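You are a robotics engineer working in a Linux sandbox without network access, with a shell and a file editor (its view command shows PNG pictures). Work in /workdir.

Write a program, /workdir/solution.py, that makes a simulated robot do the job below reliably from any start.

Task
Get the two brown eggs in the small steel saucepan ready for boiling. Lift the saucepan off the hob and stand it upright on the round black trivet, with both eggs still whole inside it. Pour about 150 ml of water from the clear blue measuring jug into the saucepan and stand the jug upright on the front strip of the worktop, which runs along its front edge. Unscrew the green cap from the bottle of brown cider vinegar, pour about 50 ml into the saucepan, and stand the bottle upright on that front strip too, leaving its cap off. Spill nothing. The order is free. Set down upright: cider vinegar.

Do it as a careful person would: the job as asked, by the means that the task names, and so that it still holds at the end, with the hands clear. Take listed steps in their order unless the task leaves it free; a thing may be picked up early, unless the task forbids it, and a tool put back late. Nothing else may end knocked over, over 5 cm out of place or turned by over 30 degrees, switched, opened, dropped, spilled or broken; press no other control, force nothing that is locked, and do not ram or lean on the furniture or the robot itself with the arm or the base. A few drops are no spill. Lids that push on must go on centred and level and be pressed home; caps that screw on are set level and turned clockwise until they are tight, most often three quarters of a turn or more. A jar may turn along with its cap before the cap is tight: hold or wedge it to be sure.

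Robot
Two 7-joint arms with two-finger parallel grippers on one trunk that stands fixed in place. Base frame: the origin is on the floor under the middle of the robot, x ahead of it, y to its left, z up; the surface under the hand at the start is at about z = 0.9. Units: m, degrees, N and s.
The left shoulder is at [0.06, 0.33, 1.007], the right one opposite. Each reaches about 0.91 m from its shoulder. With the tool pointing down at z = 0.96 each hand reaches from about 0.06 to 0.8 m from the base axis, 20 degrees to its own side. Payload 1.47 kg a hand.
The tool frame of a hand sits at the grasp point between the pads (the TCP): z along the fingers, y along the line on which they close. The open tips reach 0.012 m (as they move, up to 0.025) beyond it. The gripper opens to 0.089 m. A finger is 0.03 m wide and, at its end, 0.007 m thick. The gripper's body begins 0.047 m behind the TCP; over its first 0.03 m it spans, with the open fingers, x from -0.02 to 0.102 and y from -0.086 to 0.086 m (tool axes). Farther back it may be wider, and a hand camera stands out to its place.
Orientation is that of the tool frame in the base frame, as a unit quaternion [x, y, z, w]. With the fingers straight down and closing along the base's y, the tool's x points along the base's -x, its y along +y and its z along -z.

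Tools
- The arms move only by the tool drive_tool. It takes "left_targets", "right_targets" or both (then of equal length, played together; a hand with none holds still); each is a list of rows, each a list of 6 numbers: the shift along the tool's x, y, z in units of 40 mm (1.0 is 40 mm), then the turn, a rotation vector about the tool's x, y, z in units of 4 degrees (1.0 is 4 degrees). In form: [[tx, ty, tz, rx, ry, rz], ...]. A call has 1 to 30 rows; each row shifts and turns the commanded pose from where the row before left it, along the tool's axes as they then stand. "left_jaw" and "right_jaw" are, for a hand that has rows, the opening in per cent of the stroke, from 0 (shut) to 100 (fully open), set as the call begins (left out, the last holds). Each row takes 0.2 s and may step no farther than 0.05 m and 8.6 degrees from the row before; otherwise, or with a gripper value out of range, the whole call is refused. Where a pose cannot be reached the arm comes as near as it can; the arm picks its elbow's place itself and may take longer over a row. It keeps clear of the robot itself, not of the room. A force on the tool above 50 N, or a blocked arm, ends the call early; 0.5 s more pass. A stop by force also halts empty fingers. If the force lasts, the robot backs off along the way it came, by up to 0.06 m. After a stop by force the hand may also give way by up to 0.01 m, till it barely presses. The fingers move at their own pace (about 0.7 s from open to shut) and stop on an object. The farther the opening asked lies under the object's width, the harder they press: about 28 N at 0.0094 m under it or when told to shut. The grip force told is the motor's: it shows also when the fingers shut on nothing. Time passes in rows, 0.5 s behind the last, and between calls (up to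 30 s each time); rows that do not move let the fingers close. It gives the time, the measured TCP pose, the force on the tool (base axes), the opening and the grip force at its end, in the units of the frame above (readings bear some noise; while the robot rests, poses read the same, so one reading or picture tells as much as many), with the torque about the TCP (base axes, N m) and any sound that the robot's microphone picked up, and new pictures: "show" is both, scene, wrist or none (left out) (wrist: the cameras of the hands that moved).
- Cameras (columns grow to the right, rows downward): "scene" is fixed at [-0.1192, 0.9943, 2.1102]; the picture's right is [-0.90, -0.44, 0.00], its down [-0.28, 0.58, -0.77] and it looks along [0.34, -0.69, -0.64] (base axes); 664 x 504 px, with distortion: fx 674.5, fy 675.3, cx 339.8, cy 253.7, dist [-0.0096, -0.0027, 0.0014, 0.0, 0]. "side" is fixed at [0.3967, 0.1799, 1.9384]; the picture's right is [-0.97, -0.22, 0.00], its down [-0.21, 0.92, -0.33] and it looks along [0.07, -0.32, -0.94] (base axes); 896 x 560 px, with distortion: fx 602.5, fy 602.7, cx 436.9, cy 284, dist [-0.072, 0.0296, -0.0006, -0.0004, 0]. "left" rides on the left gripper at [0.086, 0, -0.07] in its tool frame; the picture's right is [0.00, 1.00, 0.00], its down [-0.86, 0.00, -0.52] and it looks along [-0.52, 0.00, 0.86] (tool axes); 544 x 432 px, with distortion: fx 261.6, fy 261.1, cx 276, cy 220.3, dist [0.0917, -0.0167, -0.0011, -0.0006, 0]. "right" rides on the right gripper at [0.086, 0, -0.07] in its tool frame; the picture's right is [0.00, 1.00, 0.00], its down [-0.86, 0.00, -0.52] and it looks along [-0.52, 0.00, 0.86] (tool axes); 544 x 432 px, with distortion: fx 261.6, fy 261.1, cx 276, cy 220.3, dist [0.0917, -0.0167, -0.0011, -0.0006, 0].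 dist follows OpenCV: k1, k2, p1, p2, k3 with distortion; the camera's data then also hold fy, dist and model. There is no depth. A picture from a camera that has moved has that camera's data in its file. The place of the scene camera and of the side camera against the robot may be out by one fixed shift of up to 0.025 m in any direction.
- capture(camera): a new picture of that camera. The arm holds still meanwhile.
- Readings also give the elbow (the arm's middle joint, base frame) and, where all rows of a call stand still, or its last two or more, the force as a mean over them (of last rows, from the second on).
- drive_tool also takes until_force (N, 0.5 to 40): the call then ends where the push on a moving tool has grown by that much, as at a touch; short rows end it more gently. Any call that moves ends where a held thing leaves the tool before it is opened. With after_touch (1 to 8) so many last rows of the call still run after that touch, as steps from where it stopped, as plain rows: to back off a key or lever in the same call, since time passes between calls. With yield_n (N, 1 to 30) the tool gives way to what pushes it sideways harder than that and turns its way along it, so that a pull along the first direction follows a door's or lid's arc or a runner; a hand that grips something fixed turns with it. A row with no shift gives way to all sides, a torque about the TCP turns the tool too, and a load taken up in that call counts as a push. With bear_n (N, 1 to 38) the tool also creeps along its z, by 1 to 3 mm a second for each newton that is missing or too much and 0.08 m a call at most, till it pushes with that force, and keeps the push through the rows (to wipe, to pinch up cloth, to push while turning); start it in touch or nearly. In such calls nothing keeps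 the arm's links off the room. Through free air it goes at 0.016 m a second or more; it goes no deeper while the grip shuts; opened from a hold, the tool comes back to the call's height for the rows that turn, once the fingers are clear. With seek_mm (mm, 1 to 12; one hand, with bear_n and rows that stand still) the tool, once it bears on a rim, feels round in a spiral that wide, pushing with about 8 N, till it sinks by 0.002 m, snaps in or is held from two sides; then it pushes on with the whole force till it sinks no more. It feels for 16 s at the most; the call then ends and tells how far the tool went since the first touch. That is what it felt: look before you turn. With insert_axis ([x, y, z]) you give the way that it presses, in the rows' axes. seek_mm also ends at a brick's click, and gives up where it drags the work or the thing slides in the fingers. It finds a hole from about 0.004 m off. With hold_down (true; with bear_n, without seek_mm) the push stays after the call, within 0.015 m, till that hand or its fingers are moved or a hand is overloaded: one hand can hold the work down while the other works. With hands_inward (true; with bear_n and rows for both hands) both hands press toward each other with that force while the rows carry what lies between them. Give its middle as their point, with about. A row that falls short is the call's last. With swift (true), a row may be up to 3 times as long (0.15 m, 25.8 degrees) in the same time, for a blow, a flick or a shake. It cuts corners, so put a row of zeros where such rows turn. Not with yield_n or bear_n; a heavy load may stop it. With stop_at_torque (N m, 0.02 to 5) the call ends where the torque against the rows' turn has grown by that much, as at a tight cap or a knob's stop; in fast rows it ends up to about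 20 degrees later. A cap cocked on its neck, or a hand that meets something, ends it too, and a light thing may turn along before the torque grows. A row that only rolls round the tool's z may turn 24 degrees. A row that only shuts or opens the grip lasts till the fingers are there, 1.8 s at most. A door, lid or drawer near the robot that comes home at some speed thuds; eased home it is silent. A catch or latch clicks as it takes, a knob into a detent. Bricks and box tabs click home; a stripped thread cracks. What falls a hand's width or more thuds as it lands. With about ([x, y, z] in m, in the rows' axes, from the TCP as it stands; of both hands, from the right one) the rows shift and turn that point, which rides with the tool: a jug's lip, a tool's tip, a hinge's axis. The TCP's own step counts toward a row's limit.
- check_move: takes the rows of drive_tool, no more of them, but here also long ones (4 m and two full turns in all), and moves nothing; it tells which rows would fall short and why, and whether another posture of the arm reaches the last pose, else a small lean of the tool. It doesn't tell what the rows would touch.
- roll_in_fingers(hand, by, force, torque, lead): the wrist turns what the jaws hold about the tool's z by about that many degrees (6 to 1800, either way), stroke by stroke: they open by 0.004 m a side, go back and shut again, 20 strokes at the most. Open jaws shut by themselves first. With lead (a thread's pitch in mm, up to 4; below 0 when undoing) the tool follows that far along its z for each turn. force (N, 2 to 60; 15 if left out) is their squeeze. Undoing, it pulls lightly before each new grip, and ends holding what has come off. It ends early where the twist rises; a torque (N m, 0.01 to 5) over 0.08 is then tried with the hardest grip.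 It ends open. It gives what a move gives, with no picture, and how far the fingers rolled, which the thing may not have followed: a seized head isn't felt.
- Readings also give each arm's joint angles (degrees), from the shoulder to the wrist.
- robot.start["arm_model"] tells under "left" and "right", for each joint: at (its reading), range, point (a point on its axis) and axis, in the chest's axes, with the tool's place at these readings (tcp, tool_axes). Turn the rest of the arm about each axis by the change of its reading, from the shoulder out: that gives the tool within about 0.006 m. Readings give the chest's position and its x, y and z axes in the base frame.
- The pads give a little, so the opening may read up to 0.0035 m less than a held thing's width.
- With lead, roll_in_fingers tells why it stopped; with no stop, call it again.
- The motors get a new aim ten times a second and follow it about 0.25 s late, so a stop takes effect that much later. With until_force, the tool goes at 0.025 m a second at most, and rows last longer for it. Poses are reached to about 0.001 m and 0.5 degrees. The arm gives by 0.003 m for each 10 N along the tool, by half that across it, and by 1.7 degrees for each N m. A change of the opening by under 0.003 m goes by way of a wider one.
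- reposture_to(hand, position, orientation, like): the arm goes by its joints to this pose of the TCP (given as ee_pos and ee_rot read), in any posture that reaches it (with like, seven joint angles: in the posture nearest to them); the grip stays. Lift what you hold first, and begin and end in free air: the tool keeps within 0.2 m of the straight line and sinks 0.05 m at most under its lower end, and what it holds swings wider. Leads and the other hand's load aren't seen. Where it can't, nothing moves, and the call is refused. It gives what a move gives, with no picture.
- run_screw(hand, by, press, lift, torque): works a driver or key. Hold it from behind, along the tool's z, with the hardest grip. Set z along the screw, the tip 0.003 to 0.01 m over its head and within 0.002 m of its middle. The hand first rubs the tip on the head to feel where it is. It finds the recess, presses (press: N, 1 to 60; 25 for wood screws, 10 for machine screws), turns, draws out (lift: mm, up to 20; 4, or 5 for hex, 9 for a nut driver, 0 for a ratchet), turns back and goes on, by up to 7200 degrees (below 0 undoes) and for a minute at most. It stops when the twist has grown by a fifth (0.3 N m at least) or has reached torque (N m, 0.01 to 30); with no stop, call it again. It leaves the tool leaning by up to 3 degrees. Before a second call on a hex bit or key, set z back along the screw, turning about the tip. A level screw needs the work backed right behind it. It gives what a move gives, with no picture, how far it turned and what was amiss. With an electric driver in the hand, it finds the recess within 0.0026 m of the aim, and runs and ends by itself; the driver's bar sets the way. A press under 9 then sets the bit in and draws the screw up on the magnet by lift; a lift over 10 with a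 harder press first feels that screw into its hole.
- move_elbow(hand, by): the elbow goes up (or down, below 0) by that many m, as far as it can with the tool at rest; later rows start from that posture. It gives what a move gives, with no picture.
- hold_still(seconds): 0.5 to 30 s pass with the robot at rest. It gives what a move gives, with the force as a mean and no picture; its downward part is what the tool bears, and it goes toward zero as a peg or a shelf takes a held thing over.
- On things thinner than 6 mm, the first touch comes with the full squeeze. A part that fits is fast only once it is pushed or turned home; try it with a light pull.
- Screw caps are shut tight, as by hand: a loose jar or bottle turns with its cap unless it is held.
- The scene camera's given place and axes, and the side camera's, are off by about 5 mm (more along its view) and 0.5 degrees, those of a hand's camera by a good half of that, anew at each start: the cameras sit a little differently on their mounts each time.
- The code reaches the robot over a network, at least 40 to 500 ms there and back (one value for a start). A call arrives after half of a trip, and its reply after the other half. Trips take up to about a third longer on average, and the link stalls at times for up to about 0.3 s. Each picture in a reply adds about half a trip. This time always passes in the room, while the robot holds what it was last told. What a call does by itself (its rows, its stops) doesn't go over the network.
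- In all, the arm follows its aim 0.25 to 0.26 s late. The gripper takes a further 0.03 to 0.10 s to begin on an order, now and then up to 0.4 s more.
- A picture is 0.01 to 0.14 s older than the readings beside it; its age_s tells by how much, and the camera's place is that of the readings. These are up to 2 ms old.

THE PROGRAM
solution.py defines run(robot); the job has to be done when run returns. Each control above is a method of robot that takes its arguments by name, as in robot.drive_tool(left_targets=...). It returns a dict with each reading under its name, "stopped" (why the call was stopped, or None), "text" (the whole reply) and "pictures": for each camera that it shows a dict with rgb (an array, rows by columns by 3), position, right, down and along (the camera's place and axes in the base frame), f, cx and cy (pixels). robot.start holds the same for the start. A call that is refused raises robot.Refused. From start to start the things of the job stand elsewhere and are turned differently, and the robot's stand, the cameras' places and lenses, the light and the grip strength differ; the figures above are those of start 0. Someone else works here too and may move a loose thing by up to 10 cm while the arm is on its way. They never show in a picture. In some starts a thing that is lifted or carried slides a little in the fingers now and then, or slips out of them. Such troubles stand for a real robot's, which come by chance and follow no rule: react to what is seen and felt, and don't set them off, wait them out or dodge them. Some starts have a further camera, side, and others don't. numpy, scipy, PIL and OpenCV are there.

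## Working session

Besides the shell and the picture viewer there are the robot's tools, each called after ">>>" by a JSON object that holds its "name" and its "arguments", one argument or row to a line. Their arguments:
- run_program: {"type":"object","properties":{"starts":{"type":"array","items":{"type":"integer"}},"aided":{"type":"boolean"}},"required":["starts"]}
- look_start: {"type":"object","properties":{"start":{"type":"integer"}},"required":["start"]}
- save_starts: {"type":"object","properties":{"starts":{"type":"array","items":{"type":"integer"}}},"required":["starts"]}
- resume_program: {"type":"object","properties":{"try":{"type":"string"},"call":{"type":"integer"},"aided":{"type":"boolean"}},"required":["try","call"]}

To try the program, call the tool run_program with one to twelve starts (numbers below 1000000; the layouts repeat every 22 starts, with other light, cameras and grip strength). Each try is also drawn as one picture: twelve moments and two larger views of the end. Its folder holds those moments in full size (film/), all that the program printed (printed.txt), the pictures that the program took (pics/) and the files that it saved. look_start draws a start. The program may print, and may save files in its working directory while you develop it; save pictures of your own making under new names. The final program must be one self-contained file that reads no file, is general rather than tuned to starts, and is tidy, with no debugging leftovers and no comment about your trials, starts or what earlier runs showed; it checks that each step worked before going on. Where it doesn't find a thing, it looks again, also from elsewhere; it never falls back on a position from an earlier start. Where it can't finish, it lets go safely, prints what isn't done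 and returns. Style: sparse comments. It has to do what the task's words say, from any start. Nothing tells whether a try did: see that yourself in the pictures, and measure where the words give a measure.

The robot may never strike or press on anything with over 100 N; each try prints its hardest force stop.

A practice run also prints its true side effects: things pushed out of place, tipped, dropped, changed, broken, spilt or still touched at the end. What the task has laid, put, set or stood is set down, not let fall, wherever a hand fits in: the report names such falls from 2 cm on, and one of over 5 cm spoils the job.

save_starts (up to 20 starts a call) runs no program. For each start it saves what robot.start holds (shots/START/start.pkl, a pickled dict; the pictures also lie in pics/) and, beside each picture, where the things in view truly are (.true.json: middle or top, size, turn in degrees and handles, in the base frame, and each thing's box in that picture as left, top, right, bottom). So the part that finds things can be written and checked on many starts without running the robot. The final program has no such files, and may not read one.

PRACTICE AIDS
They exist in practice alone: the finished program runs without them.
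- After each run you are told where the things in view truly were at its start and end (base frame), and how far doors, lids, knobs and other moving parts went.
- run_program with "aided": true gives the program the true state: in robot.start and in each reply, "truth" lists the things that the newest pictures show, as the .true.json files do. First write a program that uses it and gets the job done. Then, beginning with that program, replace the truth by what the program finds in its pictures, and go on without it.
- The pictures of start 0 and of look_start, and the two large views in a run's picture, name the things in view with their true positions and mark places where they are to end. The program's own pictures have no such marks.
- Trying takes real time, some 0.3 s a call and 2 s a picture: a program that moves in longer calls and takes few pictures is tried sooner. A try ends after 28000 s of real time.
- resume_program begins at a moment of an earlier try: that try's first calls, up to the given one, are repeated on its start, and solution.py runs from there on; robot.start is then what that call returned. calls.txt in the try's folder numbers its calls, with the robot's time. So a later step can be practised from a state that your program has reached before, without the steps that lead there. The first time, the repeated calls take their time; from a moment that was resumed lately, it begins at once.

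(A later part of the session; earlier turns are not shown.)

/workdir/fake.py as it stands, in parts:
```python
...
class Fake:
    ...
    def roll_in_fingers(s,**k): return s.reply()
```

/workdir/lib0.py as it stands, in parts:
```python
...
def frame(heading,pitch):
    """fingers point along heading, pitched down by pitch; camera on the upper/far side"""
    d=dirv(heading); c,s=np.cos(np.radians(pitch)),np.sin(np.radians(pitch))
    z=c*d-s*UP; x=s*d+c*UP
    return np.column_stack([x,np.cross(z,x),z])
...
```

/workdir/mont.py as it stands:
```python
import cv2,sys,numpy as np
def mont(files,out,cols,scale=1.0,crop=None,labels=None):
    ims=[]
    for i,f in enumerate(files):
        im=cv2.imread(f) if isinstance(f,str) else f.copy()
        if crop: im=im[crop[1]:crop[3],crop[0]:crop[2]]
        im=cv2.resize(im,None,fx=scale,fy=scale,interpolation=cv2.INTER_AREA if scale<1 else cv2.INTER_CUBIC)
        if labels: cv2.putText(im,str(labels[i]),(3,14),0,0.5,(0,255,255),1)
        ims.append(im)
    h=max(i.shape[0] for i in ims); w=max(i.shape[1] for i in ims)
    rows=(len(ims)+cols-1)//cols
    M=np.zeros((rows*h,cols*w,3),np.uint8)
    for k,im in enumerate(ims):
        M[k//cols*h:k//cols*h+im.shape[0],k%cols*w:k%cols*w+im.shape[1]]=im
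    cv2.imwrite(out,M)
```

>>> {"name": "run_program", "arguments": {
  "starts": [0,22,44],
  "aided": true
}}

```text
start 0: the program ran to its end; ended at 163 s after 59 calls; force stops 0; side effects: none; picture: runs/005_start0/film.png
truly, at the start (base frame, m): small saucepan middle [0.739, -0.094, 0.996], turned -175.0 degrees; trivet middle [0.405, -0.092, 0.909], turned 65.0 degrees; measuring jug middle [0.411, -0.405, 0.972], turned -29.0 degrees; front worktop strip top [0.385, -0.05, 0.9], turned -90.0 degrees; cider vinegar bottle middle [0.402, 0.121, 1.016], turned -124.0 degrees; lid middle [0.402, 0.121, 1.127], turned -124.0 degrees; back right burner knob middle [0.569, -0.217, 0.916], turned to 0.0 degrees (shut 0.0, open 150.0); front right burner knob middle [0.569, -0.151, 0.916], turned to 0.0 degrees (shut 0.0, open 150.0); middle burner knob middle [0.569, -0.085, 0.916], turned to 0.0 degrees (shut 0.0, open 150.0); front left burner knob middle [0.569, -0.019, 0.916], turned to 0.0 degrees (shut 0.0, open 150.0)
truly, at the end (base frame, m): small saucepan middle [0.329, -0.073, 0.964], turned 172.0 degrees; trivet middle [0.405, -0.092, 0.909], turned 65.0 degrees; measuring jug middle [0.411, -0.406, 0.972], turned -29.0 degrees; front worktop strip top [0.385, -0.05, 0.9], turned -90.0 degrees; cider vinegar bottle middle [0.402, 0.121, 1.016], turned -124.0 degrees; lid middle [0.402, 0.121, 1.127], turned -124.0 degrees; back right burner knob middle [0.569, -0.217, 0.916], turned to 0.0 degrees (shut 0.0, open 150.0); slotted spoon middle [0.72, -0.49, 0.912], turned 0.0 degrees; egg middle [0.416, -0.092, 0.943], turned 55.0 degrees; medium burner cap middle [0.7, -0.291, 0.935], turned -90.0 degrees; medium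 burner crown middle [0.7, -0.29, 0.926], turned -90.0 degrees; egg middle [0.392, -0.128, 0.944], turned 53.0 degrees; front right burner knob middle [0.569, -0.151, 0.916], turned to 0.0 degrees (shut 0.0, open 150.0); back left burner knob middle [0.569, 0.047, 0.916], turned to 0.0 degrees (shut 0.0, open 150.0); front left burner knob middle [0.569, -0.019, 0.916], turned to 0.0 degrees (shut 0.0, open 150.0); middle burner knob middle [0.569, -0.085, 0.916], turned to 0.0 degrees (shut 0.0, open 150.0)
truly, parts that move: back right burner knob turns from 0 (shut) to 150 (open) degrees: 0 at the start, 0 to 0 on the way, 0 at the end; front right burner knob turns from 0 (shut) to 150 (open) degrees: 0 at the start, 0 to 0 on the way, 0 at the end; middle burner knob turns from 0 (shut) to 150 (open) degrees: 0 at the start, 0 to 0 on the way, 0 at the end; front left burner knob turns from 0 (shut) to 150 (open) degrees: 0 at the start, 0 to 0 on the way, 0 at the end; back left burner knob turns from 0 (shut) to 150 (open) degrees: 0 at the start, 0 to 0 on the way, 0 at the end; top wide unit pan drawer slides from 0 (shut) to 660 (open) mm: 0 at the start, 0 to 0 on the way, 0 at the end
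 0.1, -4.14] T [-0.05, -0.01, 0.01] w 0.0502 27.4 | [0.516, -0.186, 1.06] -40.0 51 | err [ 0.     -0.0018 -0.0018] [ 0.7 -0.2  0.1] 229
60 t 84.7 F [-0.02, 0.04, -3.94] T [0.04, 0.02, 0.0] w 0.0502 27.6 | [0.512, -0.184, 1.057] -39.0 60 | err [-0.0002 -0.0021 -0.0029] [ 0.3 -0.5 -0.3] 256
60 t 89.6 F [0.12, 0.02, -3.93] T [-0.04, 0.01, 0.03] w 0.0502 27.1 | [0.512, -0.184, 1.057] -39.0 60 | err [-0.0002 -0.0021 -0.0029] [ 0.3 -0.5 -0.3] 262
64 t 94.2 F [-0.09, -0.05, -4.08] T [0.01, 0.04, 0.0] w 0.0502 27.0 | [0.51, -0.182, 1.062] -39.0 63 | err [-0.0004 -0.0022 -0.0016] [ 0.5 -0.3 -0. ] 292
64 t 99.2 F [-0.12, 0.06, -3.64] T [0.01, 0.03, 0.0] w 0.0502 27.1 | [0.51, -0.182, 1.062] -39.0 63 | err [-0.0005 -0.0022 -0.0016] [ 0.5 -0.3 -0. ] 329
68 t 104.5 F [0.01, -0.17, -3.37] T [0.04, 0.03, 0.02] w 0.0502 27.2 | [0.508, -0.179, 1.066] -39.0 67 | err [ 0.0001 -0.0018 -0.0013] [ 0.5 -0.4  0.2] 374
68 t 109.4 F [-0.12, -0.01, -3.17] T [0.01, 0.02, 0.0] w 0.0502 27.2 | [0.508, -0.179, 1.067] -39.0 67 | err [ 0.0001 -0.0018 -0.0013] [ 0.5 -0.4  0.2] 413
72 t 114.0 F [-0.04, 0.02, -2.97] T [0.04, 0.06, -0.03] w 0.0502 27.0 | [0.504, -0.177, 1.071] -38.0 71 | err [-0.0004 -0.0015 -0.0008] [ 0.6 -0.5 -0.2] 443
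72 t 118.9 F [-0.08, -0.02, -2.75] T [0.01, 0.06, -0.01] w 0.0502 27.1 | [0.504, -0.177, 1.071] -38.0 71 | err [-0.0004 -0.0015 -0.0008] [ 0.6 -0.5 -0.2] 469
76 t 124.1 F [0.06, 0.25, -2.33] T [0.01, 0.06, -0.03] w 0.0502 27.2 | [0.5, -0.173, 1.077] -39.0 76 | err [-0.0008 -0.0013 -0.0013] [ 0.2 -0.3  0. ] 503
76 t 129.0 F [-0.05, -0.05, -2.34] T [0.04, 0.0, 0.0] w 0.0502 27.1 | [0.5, -0.173, 1.077] -39.0 76 | err [-0.0008 -0.0013 -0.0013] [ 0.2 -0.3  0. ] 524
80 t 133.7 F [-0.15, -0.05, -2.02] T [0.06, 0.0, 0.0] w 0.0502 27.6 | [0.497, -0.17, 1.084] -36.0 79 | err [-0.0001 -0.0009 -0.0012] [ 0.3 -0.5 -0.3] 546
80 t 138.6 F [0.02, -0.05, -1.84] T [0.03, 0.05, 0.01] w 0.0502 26.4 | [0.497, -0.17, 1.084] -36.0 79 | err [ 0.     -0.0009 -0.0011] [ 0.3 -0.5 -0.3] 563
up t 150.2 F [0.03, 0.15, -1.93] T [-0.07, -0.14, -0.01] w 0.0502 26.1 | [0.541, -0.209, 1.037] -40.0 0 | err [-0.0006 -0.0031 -0.0016] [ 0.3 -0.3  0.2] 590
STOP right stopped in row 6 (right hand): the force on the tool changed by as much as was asked; the commanded pose now lies on the row's line, as far along as the tool got
[-0.0018 -0.0003 -0.001 ]
free t 163.0 F [0.25, 0.21, -0.22] T [0.02, 0.03, 0.02] w 0.0716 0.0 | [0.411, -0.406, 0.972] -29.0 0 | err [-0.0003 -0.0004 -0.0019] [0. 0. 0.] 607

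start 22: the program ran to its end; ended at 208 s after 76 calls; force stops 0; side effects: none; picture: runs/005_start22/film.png
truly, at the start (base frame, m): small saucepan middle [0.739, -0.094, 0.996], turned -175.0 degrees; trivet middle [0.405, -0.092, 0.909], turned 65.0 degrees; measuring jug middle [0.411, -0.405, 0.972], turned -29.0 degrees; front worktop strip top [0.385, -0.05, 0.9], turned -90.0 degrees; cider vinegar bottle middle [0.402, 0.121, 1.016], turned -124.0 degrees; lid middle [0.402, 0.121, 1.127], turned -124.0 degrees; back right burner knob middle [0.569, -0.217, 0.916], turned to 0.0 degrees (shut 0.0, open 150.0); front right burner knob middle [0.569, -0.151, 0.916], turned to 0.0 degrees (shut 0.0, open 150.0); middle burner knob middle [0.569, -0.085, 0.916], turned to 0.0 degrees (shut 0.0, open 150.0); back left burner knob middle [0.569, 0.047, 0.916], turned to 0.0 degrees (shut 0.0, open 150.0); front left burner knob middle [0.569, -0.019, 0.916], turned to 0.0 degrees (shut 0.0, open 150.0)
truly, at the end (base frame, m): small saucepan middle [0.329, -0.078, 0.964], turned 170.0 degrees; trivet middle [0.405, -0.092, 0.909], turned 65.0 degrees; measuring jug middle [0.411, -0.405, 0.972], turned -29.0 degrees; front worktop strip top [0.385, -0.05, 0.9], turned -90.0 degrees; cider vinegar bottle middle [0.388, 0.099, 1.016], turned -131.0 degrees; egg middle [0.391, -0.135, 0.944], turned 50.0 degrees; lid middle [0.451, -0.25, 0.909], turned 40.0 degrees; egg middle [0.405, -0.051, 0.943], turned 21.0 degrees; back right burner knob middle [0.569, -0.217, 0.916], turned to 0.0 degrees (shut 0.0, open 150.0); back left burner knob middle [0.569, 0.047, 0.916], turned to 0.0 degrees (shut 0.0, open 150.0); front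 right burner knob middle [0.569, -0.151, 0.916], turned to 0.0 degrees (shut 0.0, open 150.0); middle burner knob middle [0.569, -0.085, 0.916], turned to 0.0 degrees (shut 0.0, open 150.0); front left burner knob middle [0.569, -0.019, 0.916], turned to 0.0 degrees (shut 0.0, open 150.0); small burner cap middle [0.698, 0.118, 0.935], turned -90.0 degrees; small burner crown middle [0.698, 0.119, 0.926], turned -90.0 degrees; medium burner cap middle [0.7, -0.291, 0.935], turned -90.0 degrees
truly, parts that move: back right burner knob turns from 0 (shut) to 150 (open) degrees: 0 at the start, 0 to 0 on the way, 0 at the end; front right burner knob turns from 0 (shut) to 150 (open) degrees: 0 at the start, 0 to 0 on the way, 0 at the end; middle burner knob turns from 0 (shut) to 150 (open) degrees: 0 at the start, 0 to 0 on the way, 0 at the end; back left burner knob turns from 0 (shut) to 150 (open) degrees: 0 at the start, 0 to 0 on the way, 0 at the end; front left burner knob turns from 0 (shut) to 150 (open) degrees: 0 at the start, 0 to 0 on the way, 0 at the end; top wide unit pan drawer slides from 0 (shut) to 660 (open) mm: 0 at the start, 0 to 0 on the way, 0 at the end; top narrow unit drawer slides from 0 (shut) to 660 (open) mm: 0 at the start, 0 to 0 on the way, 0 at the end
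5] T [-0.02, 0.01, 0.02] w 0.064 28.1 | [0.469, 0.021, 1.052] -61.0 60 | err [-0.002  -0.0012  0.0002] [ 0.   0.3 -0.2] 321
60 t 136.7 F [-0.11, -0.08, -7.27] T [-0.05, 0.02, -0.01] w 0.064 27.9 | [0.469, 0.021, 1.052] -61.0 60 | err [-0.002  -0.0012  0.0002] [ 0.   0.3 -0.2] 326
66 t 141.2 F [-0.04, 0.07, -7.28] T [-0.03, -0.02, 0.0] w 0.064 28.2 | [0.471, 0.025, 1.043] -56.0 66 | err [-0.0017 -0.0014  0.0001] [-0.2  0.3 -0.3] 332
66 t 146.1 F [-0.03, -0.09, -7.36] T [0.0, 0.02, -0.02] w 0.064 28.1 | [0.471, 0.025, 1.043] -56.0 66 | err [-0.0017 -0.0014  0.0001] [-0.2  0.3 -0.3] 338
70 t 151.1 F [-0.01, -0.03, -7.31] T [-0.06, 0.03, 0.0] w 0.064 27.8 | [0.472, 0.027, 1.036] -52.0 70 | err [-0.0018 -0.0009  0.0002] [-0.   0.4 -0.4] 345
70 t 156.0 F [0.0, -0.11, -7.39] T [-0.03, 0.04, 0.0] w 0.064 27.5 | [0.472, 0.027, 1.036] -52.0 70 | err [-0.0018 -0.0009  0.0002] [-0.   0.4 -0.4] 350
74 t 160.5 F [0.02, 0.08, -7.5] T [-0.07, 0.05, 0.0] w 0.064 27.9 | [0.472, 0.027, 1.036] -52.0 70 | err [-0.003  -0.0029  0.0055] [-0.7  0.4 -4.3] 355
74 t 165.3 F [0.04, -0.04, -7.31] T [-0.02, 0.03, -0.04] w 0.064 28.2 | [0.472, 0.027, 1.036] -52.0 70 | err [-0.003  -0.0029  0.0055] [-0.7  0.4 -4.3] 361
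78 t 170.4 F [-0.06, 0.02, -7.45] T [-0.02, 0.03, -0.03] w 0.064 27.7 | [0.472, 0.027, 1.036] -52.0 70 | err [-0.0038 -0.0042  0.011 ] [-1.4  0.4 -8.3] 368
78 t 175.4 F [-0.01, -0.03, -7.26] T [-0.04, -0.01, 0.01] w 0.064 27.9 | [0.472, 0.027, 1.036] -52.0 70 | err [-0.0038 -0.0042  0.011 ] [-1.4  0.4 -8.3] 374
82 t 179.9 F [0.02, 0.03, -7.22] T [-0.01, 0.01, 0.03] w 0.064 28.4 | [0.473, 0.027, 1.038] -50.0 72 | err [-0.0036 -0.0043  0.0089] [ -1.8   0.4 -10. ] 383
82 t 184.7 F [-0.11, -0.02, -7.45] T [-0.03, 0.04, -0.01] w 0.064 27.8 | [0.473, 0.027, 1.038] -50.0 72 | err [-0.0036 -0.0043  0.0089] [ -1.8   0.4 -10. ] 390
up t 195.4 F [-0.07, 0.01, -7.42] T [0.03, -0.03, 0.02] w 0.064 28.0 | [0.478, 0.036, 1.094] -79.0 10 | err [-0.0008  0.0009  0.0128] [ -1.7   0.2 -10.1] 419
off left 0.0056 10.3 ['time: 198.3', 'left_ee_pos: [0.402, 0.1225, 1.0654]']
off left 0.0124 10.3 ['time: 200.2', 'left_ee_pos: [0.3965, 0.1121, 1.0066]']
STOP left stopped in row 7 (left hand): the force on the tool changed by as much as was asked; the commanded pose now lies on the row's line, as far along as the tool got
[-0.0058 -0.0096  0.0025]
free t 207.5 F [-0.19, 0.03, 0.04] T [0.01, 0.03, 0.0] w 0.089 0.2 | [0.388, 0.099, 1.016] -131.0 0 | err [-0.0002 -0.0011  0.0002] [-0.1 -0.1  0.1] 436

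start 44: the program ran to its end; ended at 153 s after 60 calls; force stops 0; side effects: none; picture: runs/005_start44/film.png
truly, at the start (base frame, m): small saucepan middle [0.739, -0.095, 0.996], turned -176.0 degrees; trivet middle [0.405, -0.092, 0.909], turned 65.0 degrees; measuring jug middle [0.411, -0.405, 0.972], turned -29.0 degrees; front worktop strip top [0.385, -0.05, 0.9], turned -90.0 degrees; cider vinegar bottle middle [0.402, 0.121, 1.016], turned -124.0 degrees; lid middle [0.402, 0.121, 1.127], turned -124.0 degrees; back left burner knob middle [0.569, 0.047, 0.916], turned to 0.0 degrees (shut 0.0, open 150.0); front left burner knob middle [0.569, -0.019, 0.916], turned to 0.0 degrees (shut 0.0, open 150.0); middle burner knob middle [0.569, -0.085, 0.916], turned to 0.0 degrees (shut 0.0, open 150.0)
truly, at the end (base frame, m): small saucepan middle [0.332, -0.077, 0.964], turned 172.0 degrees; trivet middle [0.405, -0.092, 0.909], turned 65.0 degrees; measuring jug middle [0.411, -0.401, 0.972], turned -30.0 degrees; front worktop strip top [0.385, -0.05, 0.9], turned -90.0 degrees; cider vinegar bottle middle [0.402, 0.121, 1.016], turned -124.0 degrees; lid middle [0.402, 0.121, 1.127], turned -124.0 degrees; slotted spoon middle [0.72, -0.49, 0.912], turned 0.0 degrees; egg middle [0.412, -0.06, 0.943], turned 110.0 degrees; egg middle [0.396, -0.132, 0.944], turned 54.0 degrees; back right burner knob middle [0.569, -0.217, 0.916], turned to 0.0 degrees (shut 0.0, open 150.0); medium burner cap middle [0.7, -0.291, 0.935], turned -90.0 degrees; medium burner crown middle [0.7, -0.291, 0.926], turned -90.0 degrees; back left burner knob middle [0.569, 0.047, 0.916], turned to 0.0 degrees (shut 0.0, open 150.0);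 front left burner knob middle [0.569, -0.019, 0.916], turned to 0.0 degrees (shut 0.0, open 150.0); middle burner knob middle [0.569, -0.085, 0.916], turned to 0.0 degrees (shut 0.0, open 150.0); front right burner knob middle [0.569, -0.151, 0.916], turned to 0.0 degrees (shut 0.0, open 150.0)
truly, parts that move: back left burner knob turns from 0 (shut) to 150 (open) degrees: 0 at the start, 0 to 0 on the way, 0 at the end; front left burner knob turns from 0 (shut) to 150 (open) degrees: 0 at the start, 0 to 0 on the way, 0 at the end; middle burner knob turns from 0 (shut) to 150 (open) degrees: 0 at the start, 0 to 0 on the way, 0 at the end; back right burner knob turns from 0 (shut) to 150 (open) degrees: 0 at the start, 0 to 0 on the way, 0 at the end; front right burner knob turns from 0 (shut) to 150 (open) degrees: 0 at the start, 0 to 0 on the way, 0 at the end; top wide unit pan drawer slides from 0 (shut) to 660 (open) mm: 0 at the start, 0 to 0 on the way, 0 at the end
01] w 0.0096 27.7 | [0.52, -0.184, 1.057] -39.0 54 | err [ 0.0004 -0.002  -0.0031] [ 0.2 -0.4  0.4] 229
60 t 80.2 F [-0.08, -0.03, -3.9] T [-0.1, -0.08, 0.04] w 0.0096 27.9 | [0.516, -0.181, 1.056] -39.0 62 | err [ 0.0003 -0.0019 -0.003 ] [-0.  -0.4  0.5] 266
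60 t 84.9 F [-0.14, -0.05, -4.05] T [-0.1, -0.1, 0.0] w 0.0096 27.9 | [0.516, -0.181, 1.056] -38.0 62 | err [ 0.0003 -0.0019 -0.003 ] [-0.  -0.4  0.5] 296
64 t 89.3 F [-0.14, -0.13, -3.62] T [-0.06, -0.04, -0.02] w 0.0096 28.0 | [0.514, -0.179, 1.06] -38.0 66 | err [-0.     -0.0025 -0.0029] [ 0.  -0.3  0.5] 331
64 t 94.1 F [0.05, -0.08, -3.39] T [-0.07, -0.03, 0.03] w 0.0096 28.0 | [0.514, -0.179, 1.06] -38.0 66 | err [-0.     -0.0025 -0.0029] [ 0.  -0.3  0.5] 368
68 t 98.8 F [0.11, 0.01, -2.9] T [-0.05, -0.04, -0.02] w 0.0096 27.1 | [0.512, -0.177, 1.064] -37.0 70 | err [ 0.0011 -0.002  -0.0029] [ 0.4 -0.4  0.5] 411
68 t 103.6 F [-0.07, 0.01, -2.88] T [-0.03, -0.03, 0.01] w 0.0096 27.6 | [0.511, -0.177, 1.064] -37.0 70 | err [ 0.001  -0.002  -0.0029] [ 0.4 -0.4  0.5] 449
72 t 107.9 F [-0.17, -0.21, -2.64] T [0.0, 0.02, -0.03] w 0.0096 28.3 | [0.509, -0.174, 1.068] -37.0 74 | err [ 0.0006 -0.0022 -0.0031] [-0.1 -0.2  0.5] 475
72 t 112.6 F [-0.05, -0.14, -2.51] T [-0.05, -0.02, -0.02] w 0.0096 28.1 | [0.509, -0.174, 1.068] -37.0 74 | err [ 0.0006 -0.0022 -0.0031] [-0.1 -0.2  0.5] 497
76 t 117.4 F [0.13, -0.06, -2.25] T [-0.01, 0.0, -0.03] w 0.0096 27.8 | [0.505, -0.171, 1.075] -36.0 78 | err [ 0.0008 -0.0018 -0.0025] [ 0.2 -0.3  0.4] 524
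76 t 122.2 F [-0.03, 0.08, -2.19] T [-0.03, 0.01, -0.04] w 0.0096 28.1 | [0.505, -0.171, 1.076] -35.0 78 | err [ 0.0008 -0.0018 -0.0025] [ 0.2 -0.3  0.4] 543
80 t 126.5 F [-0.19, 0.02, -1.94] T [0.0, -0.01, 0.02] w 0.0096 27.5 | [0.502, -0.168, 1.081] -34.0 82 | err [ 0.0009 -0.0014 -0.0029] [ 0.  -0.3  0.3] 561
80 t 131.3 F [0.07, -0.07, -1.86] T [-0.03, -0.01, -0.01] w 0.0096 28.0 | [0.502, -0.168, 1.081] -33.0 82 | err [ 0.0009 -0.0014 -0.0029] [ 0.  -0.3  0.3] 569
up t 141.9 F [0.04, 0.09, -1.66] T [-0.09, -0.11, 0.0] w 0.0096 28.0 | [0.543, -0.204, 1.034] -39.0 2 | err [-0.0001 -0.0018 -0.0037] [-0.2 -0.3  0.5] 594
STOP right stopped in row 5 (right hand): the force on the tool changed by as much as was asked; the commanded pose now lies on the row's line, as far along as the tool got
[-0.0016 -0.0006 -0.0003]
free t 152.7 F [-0.15, -0.17, 0.01] T [0.01, 0.0, -0.01] w 0.0319 0.2 | [0.411, -0.401, 0.972] -30.0 0 | err [-0.001  -0.0004 -0.    ] [-0.1  0.  -0.6] 609
```

```bash
cd /workdir; for R in $(ls -d runs/* | tail -3); do echo $R; grep -v '^left_\|^right_\|^chest' $R/printed.txt | cut -c1-220; done
```

```text
runs/005_start0
c
open t 17.3 F [-0.05, -0.25, 1.69] T [0.01, 0.14, 0.01] w 0.0448 0.1 | [0.735, -0.096, 0.995] -176.0 5 | err [-0.001   0.0003  0.0011] [ 0.1 -0.5  0. ] 33
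lift t 22.5 F [-0.08, -0.02, -5.99] T [-0.05, 0.54, -0.03] w 0.0258 28.1 | [0.736, -0.093, 1.026] -176.0 6 | err [-0.0007 -0.0002 -0.0009] [ 0.1 -0.4  0. ] 52
level t 26.3 F [0.12, -0.1, -6.23] T [-0.05, 0.55, 0.0] w 0.0258 27.8 | [0.737, -0.093, 1.013] -176.0 7 | err [-0.0002  0.0002  0.0004] [-0.  -0.1 -0.1] 64
over t 33.7 F [-0.27, 0.12, -6.02] T [0.1, 0.58, 0.01] w 0.0258 27.7 | [0.326, -0.077, 1.01] 169.0 8 | err [-0.0011 -0.0003 -0.0003] [ 0.4 -0.  -0.1] 91
STOP right stopped in row 4 (right hand): the force on the tool changed by as much as was asked; the commanded pose now lies on the row's line, as far along as the tool got
[-0.0002  0.0009  0.0048]
down t 38.9 F [0.01, -0.19, -4.98] T [0.05, 0.45, -0.01] w 0.0258 27.8 | [0.327, -0.076, 0.965] 169.0 7 | err [ 0.0003 -0.0002  0.0005] [ 0.  -0.3  0.1] 109
free t 44.3 F [-0.08, 0.02, 0.07] T [0.0, 0.02, -0.01] w 0.0442 0.1 | [0.329, -0.073, 0.964] 172.0 0 | err [ 0.0001 -0.0006  0.0005] [-0.3 -0.4  0.3] 121
open t 53.2 F [-0.04, 0.02, -0.22] T [0.04, 0.0, 0.02] w 0.0711 0.0 | [0.411, -0.405, 0.972] -29.0 0 | err [-0.0019 -0.0005 -0.0014] [ 0.4 -0.5  0.4] 137
shut t 57.2 F [-0.51, 0.82, -0.16] T [-0.06, -0.07, -0.03] w 0.0504 27.6 | [0.411, -0.405, 0.973] -29.0 0 | err [-0.0018 -0.0008 -0.0013] [ 0.3 -0.3  0.5] 147
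lift t 67.9 F [-0.04, -0.15, -4.1] T [-0.13, -0.25, 0.0] w 0.0504 27.1 | [0.411, -0.406, 1.042] -29.0 0 | err [-0.0016 -0.0011 -0.0014] [ 0.1 -0.2  0.4] 172
52 t 80.0 F [0.18, 0.1, -4.14] T [-0.05, -0.01, 0.01] w 0.0502 27.4 | [0.516, -0.186, 1.06] -40.0 51 | err [ 0.     -0.0018 -0.0018] [ 0.7 -0.2  0.1] 229
60 t 84.7 F [-0.02, 0.04, -3.94] T [0.04, 0.02, 0.0] w 0.0502 27.6 | [0.512, -0.184, 1.057] -39.0 60 | err [-0.0002 -0.0021 -0.0029] [ 0.3 -0.5 -0.3] 256
60 t 89.6 F [0.12, 0.02, -3.93] T [-0.04, 0.01, 0.03] w 0.0502 27.1 | [0.512, -0.184, 1.057] -39.0 60 | err [-0.0002 -0.0021 -0.0029] [ 0.3 -0.5 -0.3] 262
64 t 94.2 F [-0.09, -0.05, -4.08] T [0.01, 0.04, 0.0] w 0.0502 27.0 | [0.51, -0.182, 1.062] -39.0 63 | err [-0.0004 -0.0022 -0.0016] [ 0.5 -0.3 -0. ] 292
64 t 99.2 F [-0.12, 0.06, -3.64] T [0.01, 0.03, 0.0] w 0.0502 27.1 | [0.51, -0.182, 1.062] -39.0 63 | err [-0.0005 -0.0022 -0.0016] [ 0.5 -0.3 -0. ] 329
68 t 104.5 F [0.01, -0.17, -3.37] T [0.04, 0.03, 0.02] w 0.0502 27.2 | [0.508, -0.179, 1.066] -39.0 67 | err [ 0.0001 -0.0018 -0.0013] [ 0.5 -0.4  0.2] 374
68 t 109.4 F [-0.12, -0.01, -3.17] T [0.01, 0.02, 0.0] w 0.0502 27.2 | [0.508, -0.179, 1.067] -39.0 67 | err [ 0.0001 -0.0018 -0.0013] [ 0.5 -0.4  0.2] 413
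72 t 114.0 F [-0.04, 0.02, -2.97] T [0.04, 0.06, -0.03] w 0.0502 27.0 | [0.504, -0.177, 1.071] -38.0 71 | err [-0.0004 -0.0015 -0.0008] [ 0.6 -0.5 -0.2] 443
72 t 118.9 F [-0.08, -0.02, -2.75] T [0.01, 0.06, -0.01] w 0.0502 27.1 | [0.504, -0.177, 1.071] -38.0 71 | err [-0.0004 -0.0015 -0.0008] [ 0.6 -0.5 -0.2] 469
76 t 124.1 F [0.06, 0.25, -2.33] T [0.01, 0.06, -0.03] w 0.0502 27.2 | [0.5, -0.173, 1.077] -39.0 76 | err [-0.0008 -0.0013 -0.0013] [ 0.2 -0.3  0. ] 503
76 t 129.0 F [-0.05, -0.05, -2.34] T [0.04, 0.0, 0.0] w 0.0502 27.1 | [0.5, -0.173, 1.077] -39.0 76 | err [-0.0008 -0.0013 -0.0013] [ 0.2 -0.3  0. ] 524
80 t 133.7 F [-0.15, -0.05, -2.02] T [0.06, 0.0, 0.0] w 0.0502 27.6 | [0.497, -0.17, 1.084] -36.0 79 | err [-0.0001 -0.0009 -0.0012] [ 0.3 -0.5 -0.3] 546
80 t 138.6 F [0.02, -0.05, -1.84] T [0.03, 0.05, 0.01] w 0.0502 26.4 | [0.497, -0.17, 1.084] -36.0 79 | err [ 0.     -0.0009 -0.0011] [ 0.3 -0.5 -0.3] 563
up t 150.2 F [0.03, 0.15, -1.93] T [-0.07, -0.14, -0.01] w 0.0502 26.1 | [0.541, -0.209, 1.037] -40.0 0 | err [-0.0006 -0.0031 -0.0016] [ 0.3 -0.3  0.2] 590
STOP right stopped in row 6 (right hand): the force on the tool changed by as much as was asked; the commanded pose now lies on the row's line, as far along as the tool got
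[-0.0018 -0.0003 -0.001 ]
free t 163.0 F [0.25, 0.21, -0.22] T [0.02, 0.03, 0.02] w 0.0716 0.0 | [0.411, -0.406, 0.972] -29.0 0 | err [-0.0003 -0.0004 -0.0019] [0. 0. 0.] 607
runs/005_start22
b
open t 16.8 F [0.62, -0.06, 1.51] T [0.0, 0.15, 0.01] w 0.0446 0.1 | [0.738, -0.095, 0.996] -176.0 1 | err [-0.0004  0.0005  0.001 ] [-0.1 -0.3  0. ] 32
lift t 21.9 F [0.09, 0.03, -5.89] T [-0.03, 0.6, 0.0] w 0.0262 27.8 | [0.739, -0.094, 1.029] -176.0 1 | err [-0.0002  0.0002 -0.0006] [ 0.1 -0.1 -0.1] 50
level t 25.1 F [0.0, 0.2, -6.12] T [-0.04, 0.54, 0.01] w 0.0262 27.9 | [0.738, -0.094, 1.015] -176.0 1 | err [-0.001  -0.0004  0.0001] [ 0.1 -0.2 -0. ] 60
over t 31.7 F [0.0, -0.16, -6.04] T [0.07, 0.57, -0.02] w 0.0262 27.9 | [0.329, -0.079, 1.014] 170.0 1 | err [ 0.0006 -0.0003  0.0011] [ 0.3 -0.  -0.1] 82
STOP right stopped in row 6 (right hand): the force on the tool changed by as much as was asked; the commanded pose now lies on the row's line, as far along as the tool got
[-0.0004  0.0004  0.0005]
down t 37.1 F [0.5, 0.08, -4.46] T [0.1, 0.42, 0.04] w 0.0262 28.3 | [0.328, -0.078, 0.963] 170.0 2 | err [-0.0005 -0.0002  0.    ] [0.1 0.1 0.1] 100
free t 42.5 F [0.35, 0.04, 0.04] T [0.05, 0.01, -0.02] w 0.0444 0.1 | [0.329, -0.078, 0.964] 170.0 0 | err [ 0.0014  0.0001 -0.0007] [-0.5 -0.2  0.2] 112
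shut t 53.0 F [0.52, 0.17, 0.13] T [-0.02, 0.04, -0.05] w 0.064 28.1 | [0.4, 0.12, 1.017] -125.0 0 | err [-0.0018 -0.0012 -0.0002] [-0.1  0.3  0. ] 133
off right 0.0041 0.3 ['time: 58.7', 'left_ee_pos: [0.4003, 0.1201, 0.9898]']
time: 81.3
fingers rolled: -280.0
strokes: 3
stopped: it has come off its thread and is still held 229
rolled t 83.2 F [0.08, -0.08, 0.06] T [-0.02, 0.01, 0.0] w 0.0312 28.0 | [0.401, 0.12, 1.135] 155.0 0 | err [-0.0001  0.      0.    ] [0. 0. 0.] 236
held t 85.1 F [-0.5, 0.75, 0.1] T [-0.01, 0.03, 0.01] w 0.064 27.9 | [0.4, 0.12, 1.017] -125.0 0 | err [-0.0019 -0.0009 -0.0002] [-0.2  0.3 -0. ] 241
up t 88.9 F [-0.1, -0.11, 0.12] T [0.0, 0.0, -0.01] w 0.0312 27.5 | [0.4, 0.12, 1.163] 155.0 0 | err [-0.0005 -0.0006 -0.0002] [0. 0. 0.] 253
STOP right stopped in row 6 (right hand): the force on the tool changed by as much as was asked; the commanded pose now lies on the row's line, as far along as the tool got
capdown t 99.9 F [0.08, -0.35, 0.65] T [0.08, 0.04, -0.01] w 0.0312 27.9 | [0.451, -0.25, 0.918] 40.0 0 | err [-0.0005 -0.0001  0.0003] [ 0.2 -0.3  0.1] 276
capfree t 104.9 F [-0.09, 0.02, -0.02] T [-0.04, 0.0, -0.01] w 0.0488 0.1 | [0.451, -0.25, 0.909] 40.0 0 | err [-0.0003  0.0009 -0.0006] [ 0.2 -0.3  0.1] 286
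lift t 115.6 F [0.04, -0.02, -7.33] T [-0.01, 0.02, 0.01] w 0.064 28.1 | [0.4, 0.121, 1.086] -125.0 0 | err [-0.0017 -0.0008 -0.0003] [-0.1  0.3  0. ] 299
52 t 127.2 F [-0.04, 0.02, -7.39] T [-0.05, 0.01, 0.02] w 0.064 27.5 | [0.465, 0.015, 1.064] -66.0 52 | err [-0.0012 -0.0008  0.0009] [-0.   0.2 -0.3] 315
60 t 131.9 F [-0.07, -0.02, -7.25] T [-0.02, 0.01, 0.02] w 0.064 28.1 | [0.469, 0.021, 1.052] -61.0 60 | err [-0.002  -0.0012  0.0002] [ 0.   0.3 -0.2] 321
60 t 136.7 F [-0.11, -0.08, -7.27] T [-0.05, 0.02, -0.01] w 0.064 27.9 | [0.469, 0.021, 1.052] -61.0 60 | err [-0.002  -0.0012  0.0002] [ 0.   0.3 -0.2] 326
66 t 141.2 F [-0.04, 0.07, -7.28] T [-0.03, -0.02, 0.0] w 0.064 28.2 | [0.471, 0.025, 1.043] -56.0 66 | err [-0.0017 -0.0014  0.0001] [-0.2  0.3 -0.3] 332
66 t 146.1 F [-0.03, -0.09, -7.36] T [0.0, 0.02, -0.02] w 0.064 28.1 | [0.471, 0.025, 1.043] -56.0 66 | err [-0.0017 -0.0014  0.0001] [-0.2  0.3 -0.3] 338
70 t 151.1 F [-0.01, -0.03, -7.31] T [-0.06, 0.03, 0.0] w 0.064 27.8 | [0.472, 0.027, 1.036] -52.0 70 | err [-0.0018 -0.0009  0.0002] [-0.   0.4 -0.4] 345
70 t 156.0 F [0.0, -0.11, -7.39] T [-0.03, 0.04, 0.0] w 0.064 27.5 | [0.472, 0.027, 1.036] -52.0 70 | err [-0.0018 -0.0009  0.0002] [-0.   0.4 -0.4] 350
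74 t 160.5 F [0.02, 0.08, -7.5] T [-0.07, 0.05, 0.0] w 0.064 27.9 | [0.472, 0.027, 1.036] -52.0 70 | err [-0.003  -0.0029  0.0055] [-0.7  0.4 -4.3] 355
74 t 165.3 F [0.04, -0.04, -7.31] T [-0.02, 0.03, -0.04] w 0.064 28.2 | [0.472, 0.027, 1.036] -52.0 70 | err [-0.003  -0.0029  0.0055] [-0.7  0.4 -4.3] 361
78 t 170.4 F [-0.06, 0.02, -7.45] T [-0.02, 0.03, -0.03] w 0.064 27.7 | [0.472, 0.027, 1.036] -52.0 70 | err [-0.0038 -0.0042  0.011 ] [-1.4  0.4 -8.3] 368
78 t 175.4 F [-0.01, -0.03, -7.26] T [-0.04, -0.01, 0.01] w 0.064 27.9 | [0.472, 0.027, 1.036] -52.0 70 | err [-0.0038 -0.0042  0.011 ] [-1.4  0.4 -8.3] 374
82 t 179.9 F [0.02, 0.03, -7.22] T [-0.01, 0.01, 0.03] w 0.064 28.4 | [0.473, 0.027, 1.038] -50.0 72 | err [-0.0036 -0.0043  0.0089] [ -1.8   0.4 -10. ] 383
82 t 184.7 F [-0.11, -0.02, -7.45] T [-0.03, 0.04, -0.01] w 0.064 27.8 | [0.473, 0.027, 1.038] -50.0 72 | err [-0.0036 -0.0043  0.0089] [ -1.8   0.4 -10. ] 390
up t 195.4 F [-0.07, 0.01, -7.42] T [0.03, -0.03, 0.02] w 0.064 28.0 | [0.478, 0.036, 1.094] -79.0 10 | err [-0.0008  0.0009  0.0128] [ -1.7   0.2 -10.1] 419
off left 0.0056 10.3 ['time: 198.3', 'left_ee_pos: [0.402, 0.1225, 1.0654]']
off left 0.0124 10.3 ['time: 200.2', 'left_ee_pos: [0.3965, 0.1121, 1.0066]']
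STOP left stopped in row 7 (left hand): the force on the tool changed by as much as was asked; the commanded pose now lies on the row's line, as far along as the tool got
[-0.0058 -0.0096  0.0025]
free t 207.5 F [-0.19, 0.03, 0.04] T [0.01, 0.03, 0.0] w 0.089 0.2 | [0.388, 0.099, 1.016] -131.0 0 | err [-0.0002 -0.0011  0.0002] [-0.1 -0.1  0.1] 436
runs/005_start44
a
open t 15.7 F [-1.06, -0.1, 2.2] T [-0.03, 0.18, -0.01] w 0.0447 0.0 | [0.737, -0.096, 0.995] -176.0 3 | err [-0.0009 -0.0006  0.0008] [-0.  -0.2 -0.1] 31
lift t 21.4 F [0.13, -0.03, -5.95] T [-0.08, 0.57, 0.0] w 0.0268 28.2 | [0.737, -0.095, 1.03] -176.0 3 | err [-0.0003 -0.0001  0.0002] [ 0.  -0.2 -0.2] 52
level t 24.1 F [0.3, 0.06, -6.15] T [-0.04, 0.58, 0.01] w 0.0268 27.5 | [0.738, -0.095, 1.016] -176.0 6 | err [-0.0005 -0.0005  0.0002] [-0.  -0.2 -0. ] 61
over t 30.5 F [0.04, -0.08, -5.99] T [0.09, 0.55, 0.01] w 0.0262 27.4 | [0.328, -0.078, 1.015] 170.0 6 | err [ 0.     -0.0001  0.0013] [ 0.1  0.1 -0.1] 84
STOP right stopped in row 6 (right hand): the force on the tool changed by as much as was asked; the commanded pose now lies on the row's line, as far along as the tool got
[-0.0004  0.0006 -0.001 ]
down t 36.0 F [-0.21, 0.53, -3.38] T [0.07, 0.45, 0.01] w 0.0262 27.6 | [0.327, -0.078, 0.963] 170.0 7 | err [-0.0003 -0.0009  0.0003] [ 0.1 -0.   0. ] 103
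free t 41.2 F [0.15, 0.03, 0.14] T [0.03, 0.02, -0.01] w 0.044 0.0 | [0.332, -0.077, 0.964] 172.0 0 | err [ 0.001  -0.0007 -0.0019] [-0.  -0.4 -0. ] 117
off right 0.0041 0.4 ['time: 49.0', 'left_ee_pos: [0.2998, 0.3504, 1.2501]']
open t 50.8 F [0.02, -0.08, 0.22] T [-0.02, -0.02, 0.05] w 0.0317 0.2 | [0.411, -0.401, 0.972] -29.0 0 | err [-0.0019 -0.0013 -0.003 ] [-0.3 -0.   0.3] 136
shut t 53.7 F [-0.86, 0.99, 2.29] T [0.28, 0.5, -0.02] w 0.0101 27.8 | [0.412, -0.401, 0.973] -29.0 0 | err [-0.0021 -0.0011 -0.0026] [-0.1  0.1  1.2] 144
lift t 64.1 F [-0.03, 0.2, -4.01] T [-0.18, -0.33, -0.02] w 0.0096 27.8 | [0.413, -0.402, 1.04] -29.0 2 | err [-0.0008 -0.0017 -0.003 ] [-0.3 -0.2  0.4] 169
off right 0.0046 0.3 ['time: 67.2', 'left_ee_pos: [0.4039, 0.0285, 1.238]']
52 t 75.8 F [-0.04, 0.07, -4.0] T [-0.14, -0.1, 0.01] w 0.0096 27.7 | [0.52, -0.184, 1.057] -39.0 54 | err [ 0.0004 -0.002  -0.0031] [ 0.2 -0.4  0.4] 229
60 t 80.2 F [-0.08, -0.03, -3.9] T [-0.1, -0.08, 0.04] w 0.0096 27.9 | [0.516, -0.181, 1.056] -39.0 62 | err [ 0.0003 -0.0019 -0.003 ] [-0.  -0.4  0.5] 266
60 t 84.9 F [-0.14, -0.05, -4.05] T [-0.1, -0.1, 0.0] w 0.0096 27.9 | [0.516, -0.181, 1.056] -38.0 62 | err [ 0.0003 -0.0019 -0.003 ] [-0.  -0.4  0.5] 296
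64 t 89.3 F [-0.14, -0.13, -3.62] T [-0.06, -0.04, -0.02] w 0.0096 28.0 | [0.514, -0.179, 1.06] -38.0 66 | err [-0.     -0.0025 -0.0029] [ 0.  -0.3  0.5] 331
64 t 94.1 F [0.05, -0.08, -3.39] T [-0.07, -0.03, 0.03] w 0.0096 28.0 | [0.514, -0.179, 1.06] -38.0 66 | err [-0.     -0.0025 -0.0029] [ 0.  -0.3  0.5] 368
68 t 98.8 F [0.11, 0.01, -2.9] T [-0.05, -0.04, -0.02] w 0.0096 27.1 | [0.512, -0.177, 1.064] -37.0 70 | err [ 0.0011 -0.002  -0.0029] [ 0.4 -0.4  0.5] 411
68 t 103.6 F [-0.07, 0.01, -2.88] T [-0.03, -0.03, 0.01] w 0.0096 27.6 | [0.511, -0.177, 1.064] -37.0 70 | err [ 0.001  -0.002  -0.0029] [ 0.4 -0.4  0.5] 449
72 t 107.9 F [-0.17, -0.21, -2.64] T [0.0, 0.02, -0.03] w 0.0096 28.3 | [0.509, -0.174, 1.068] -37.0 74 | err [ 0.0006 -0.0022 -0.0031] [-0.1 -0.2  0.5] 475
72 t 112.6 F [-0.05, -0.14, -2.51] T [-0.05, -0.02, -0.02] w 0.0096 28.1 | [0.509, -0.174, 1.068] -37.0 74 | err [ 0.0006 -0.0022 -0.0031] [-0.1 -0.2  0.5] 497
76 t 117.4 F [0.13, -0.06, -2.25] T [-0.01, 0.0, -0.03] w 0.0096 27.8 | [0.505, -0.171, 1.075] -36.0 78 | err [ 0.0008 -0.0018 -0.0025] [ 0.2 -0.3  0.4] 524
76 t 122.2 F [-0.03, 0.08, -2.19] T [-0.03, 0.01, -0.04] w 0.0096 28.1 | [0.505, -0.171, 1.076] -35.0 78 | err [ 0.0008 -0.0018 -0.0025] [ 0.2 -0.3  0.4] 543
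80 t 126.5 F [-0.19, 0.02, -1.94] T [0.0, -0.01, 0.02] w 0.0096 27.5 | [0.502, -0.168, 1.081] -34.0 82 | err [ 0.0009 -0.0014 -0.0029] [ 0.  -0.3  0.3] 561
80 t 131.3 F [0.07, -0.07, -1.86] T [-0.03, -0.01, -0.01] w 0.0096 28.0 | [0.502, -0.168, 1.081] -33.0 82 | err [ 0.0009 -0.0014 -0.0029] [ 0.  -0.3  0.3] 569
up t 141.9 F [0.04, 0.09, -1.66] T [-0.09, -0.11, 0.0] w 0.0096 28.0 | [0.543, -0.204, 1.034] -39.0 2 | err [-0.0001 -0.0018 -0.0037] [-0.2 -0.3  0.5] 594
STOP right stopped in row 5 (right hand): the force on the tool changed by as much as was asked; the commanded pose now lies on the row's line, as far along as the tool got
[-0.0016 -0.0006 -0.0003]
free t 152.7 F [-0.15, -0.17, 0.01] T [0.01, 0.0, -0.01] w 0.0319 0.2 | [0.411, -0.401, 0.972] -30.0 0 | err [-0.001  -0.0004 -0.    ] [-0.1  0.  -0.6] 609
```

```bash
cd /workdir
python3 -c "
from mont import mont
import glob
F=[sorted(glob.glob('runs/005_start0/pics/*left.png'))[1],sorted(glob.glob('runs/005_start0/pics/*left.png'))[2]]+sorted(glob.glob('runs/005_start22/pics/*right.png'))[1:4]+sorted(glob.glob('runs/005_start22/pics/*left.png'))[1:2]
mont(F,'v/a.png',3,1.0)"; ls runs/005_start0/film
```

```text
00_0s.png
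01_14s.png
02_26s.png
03_37s.png
04_50s.png
05_62s.png
06_76s.png
07_90s.png
08_110s.png
09_129s.png
10_150s.png
11_163s.png
```

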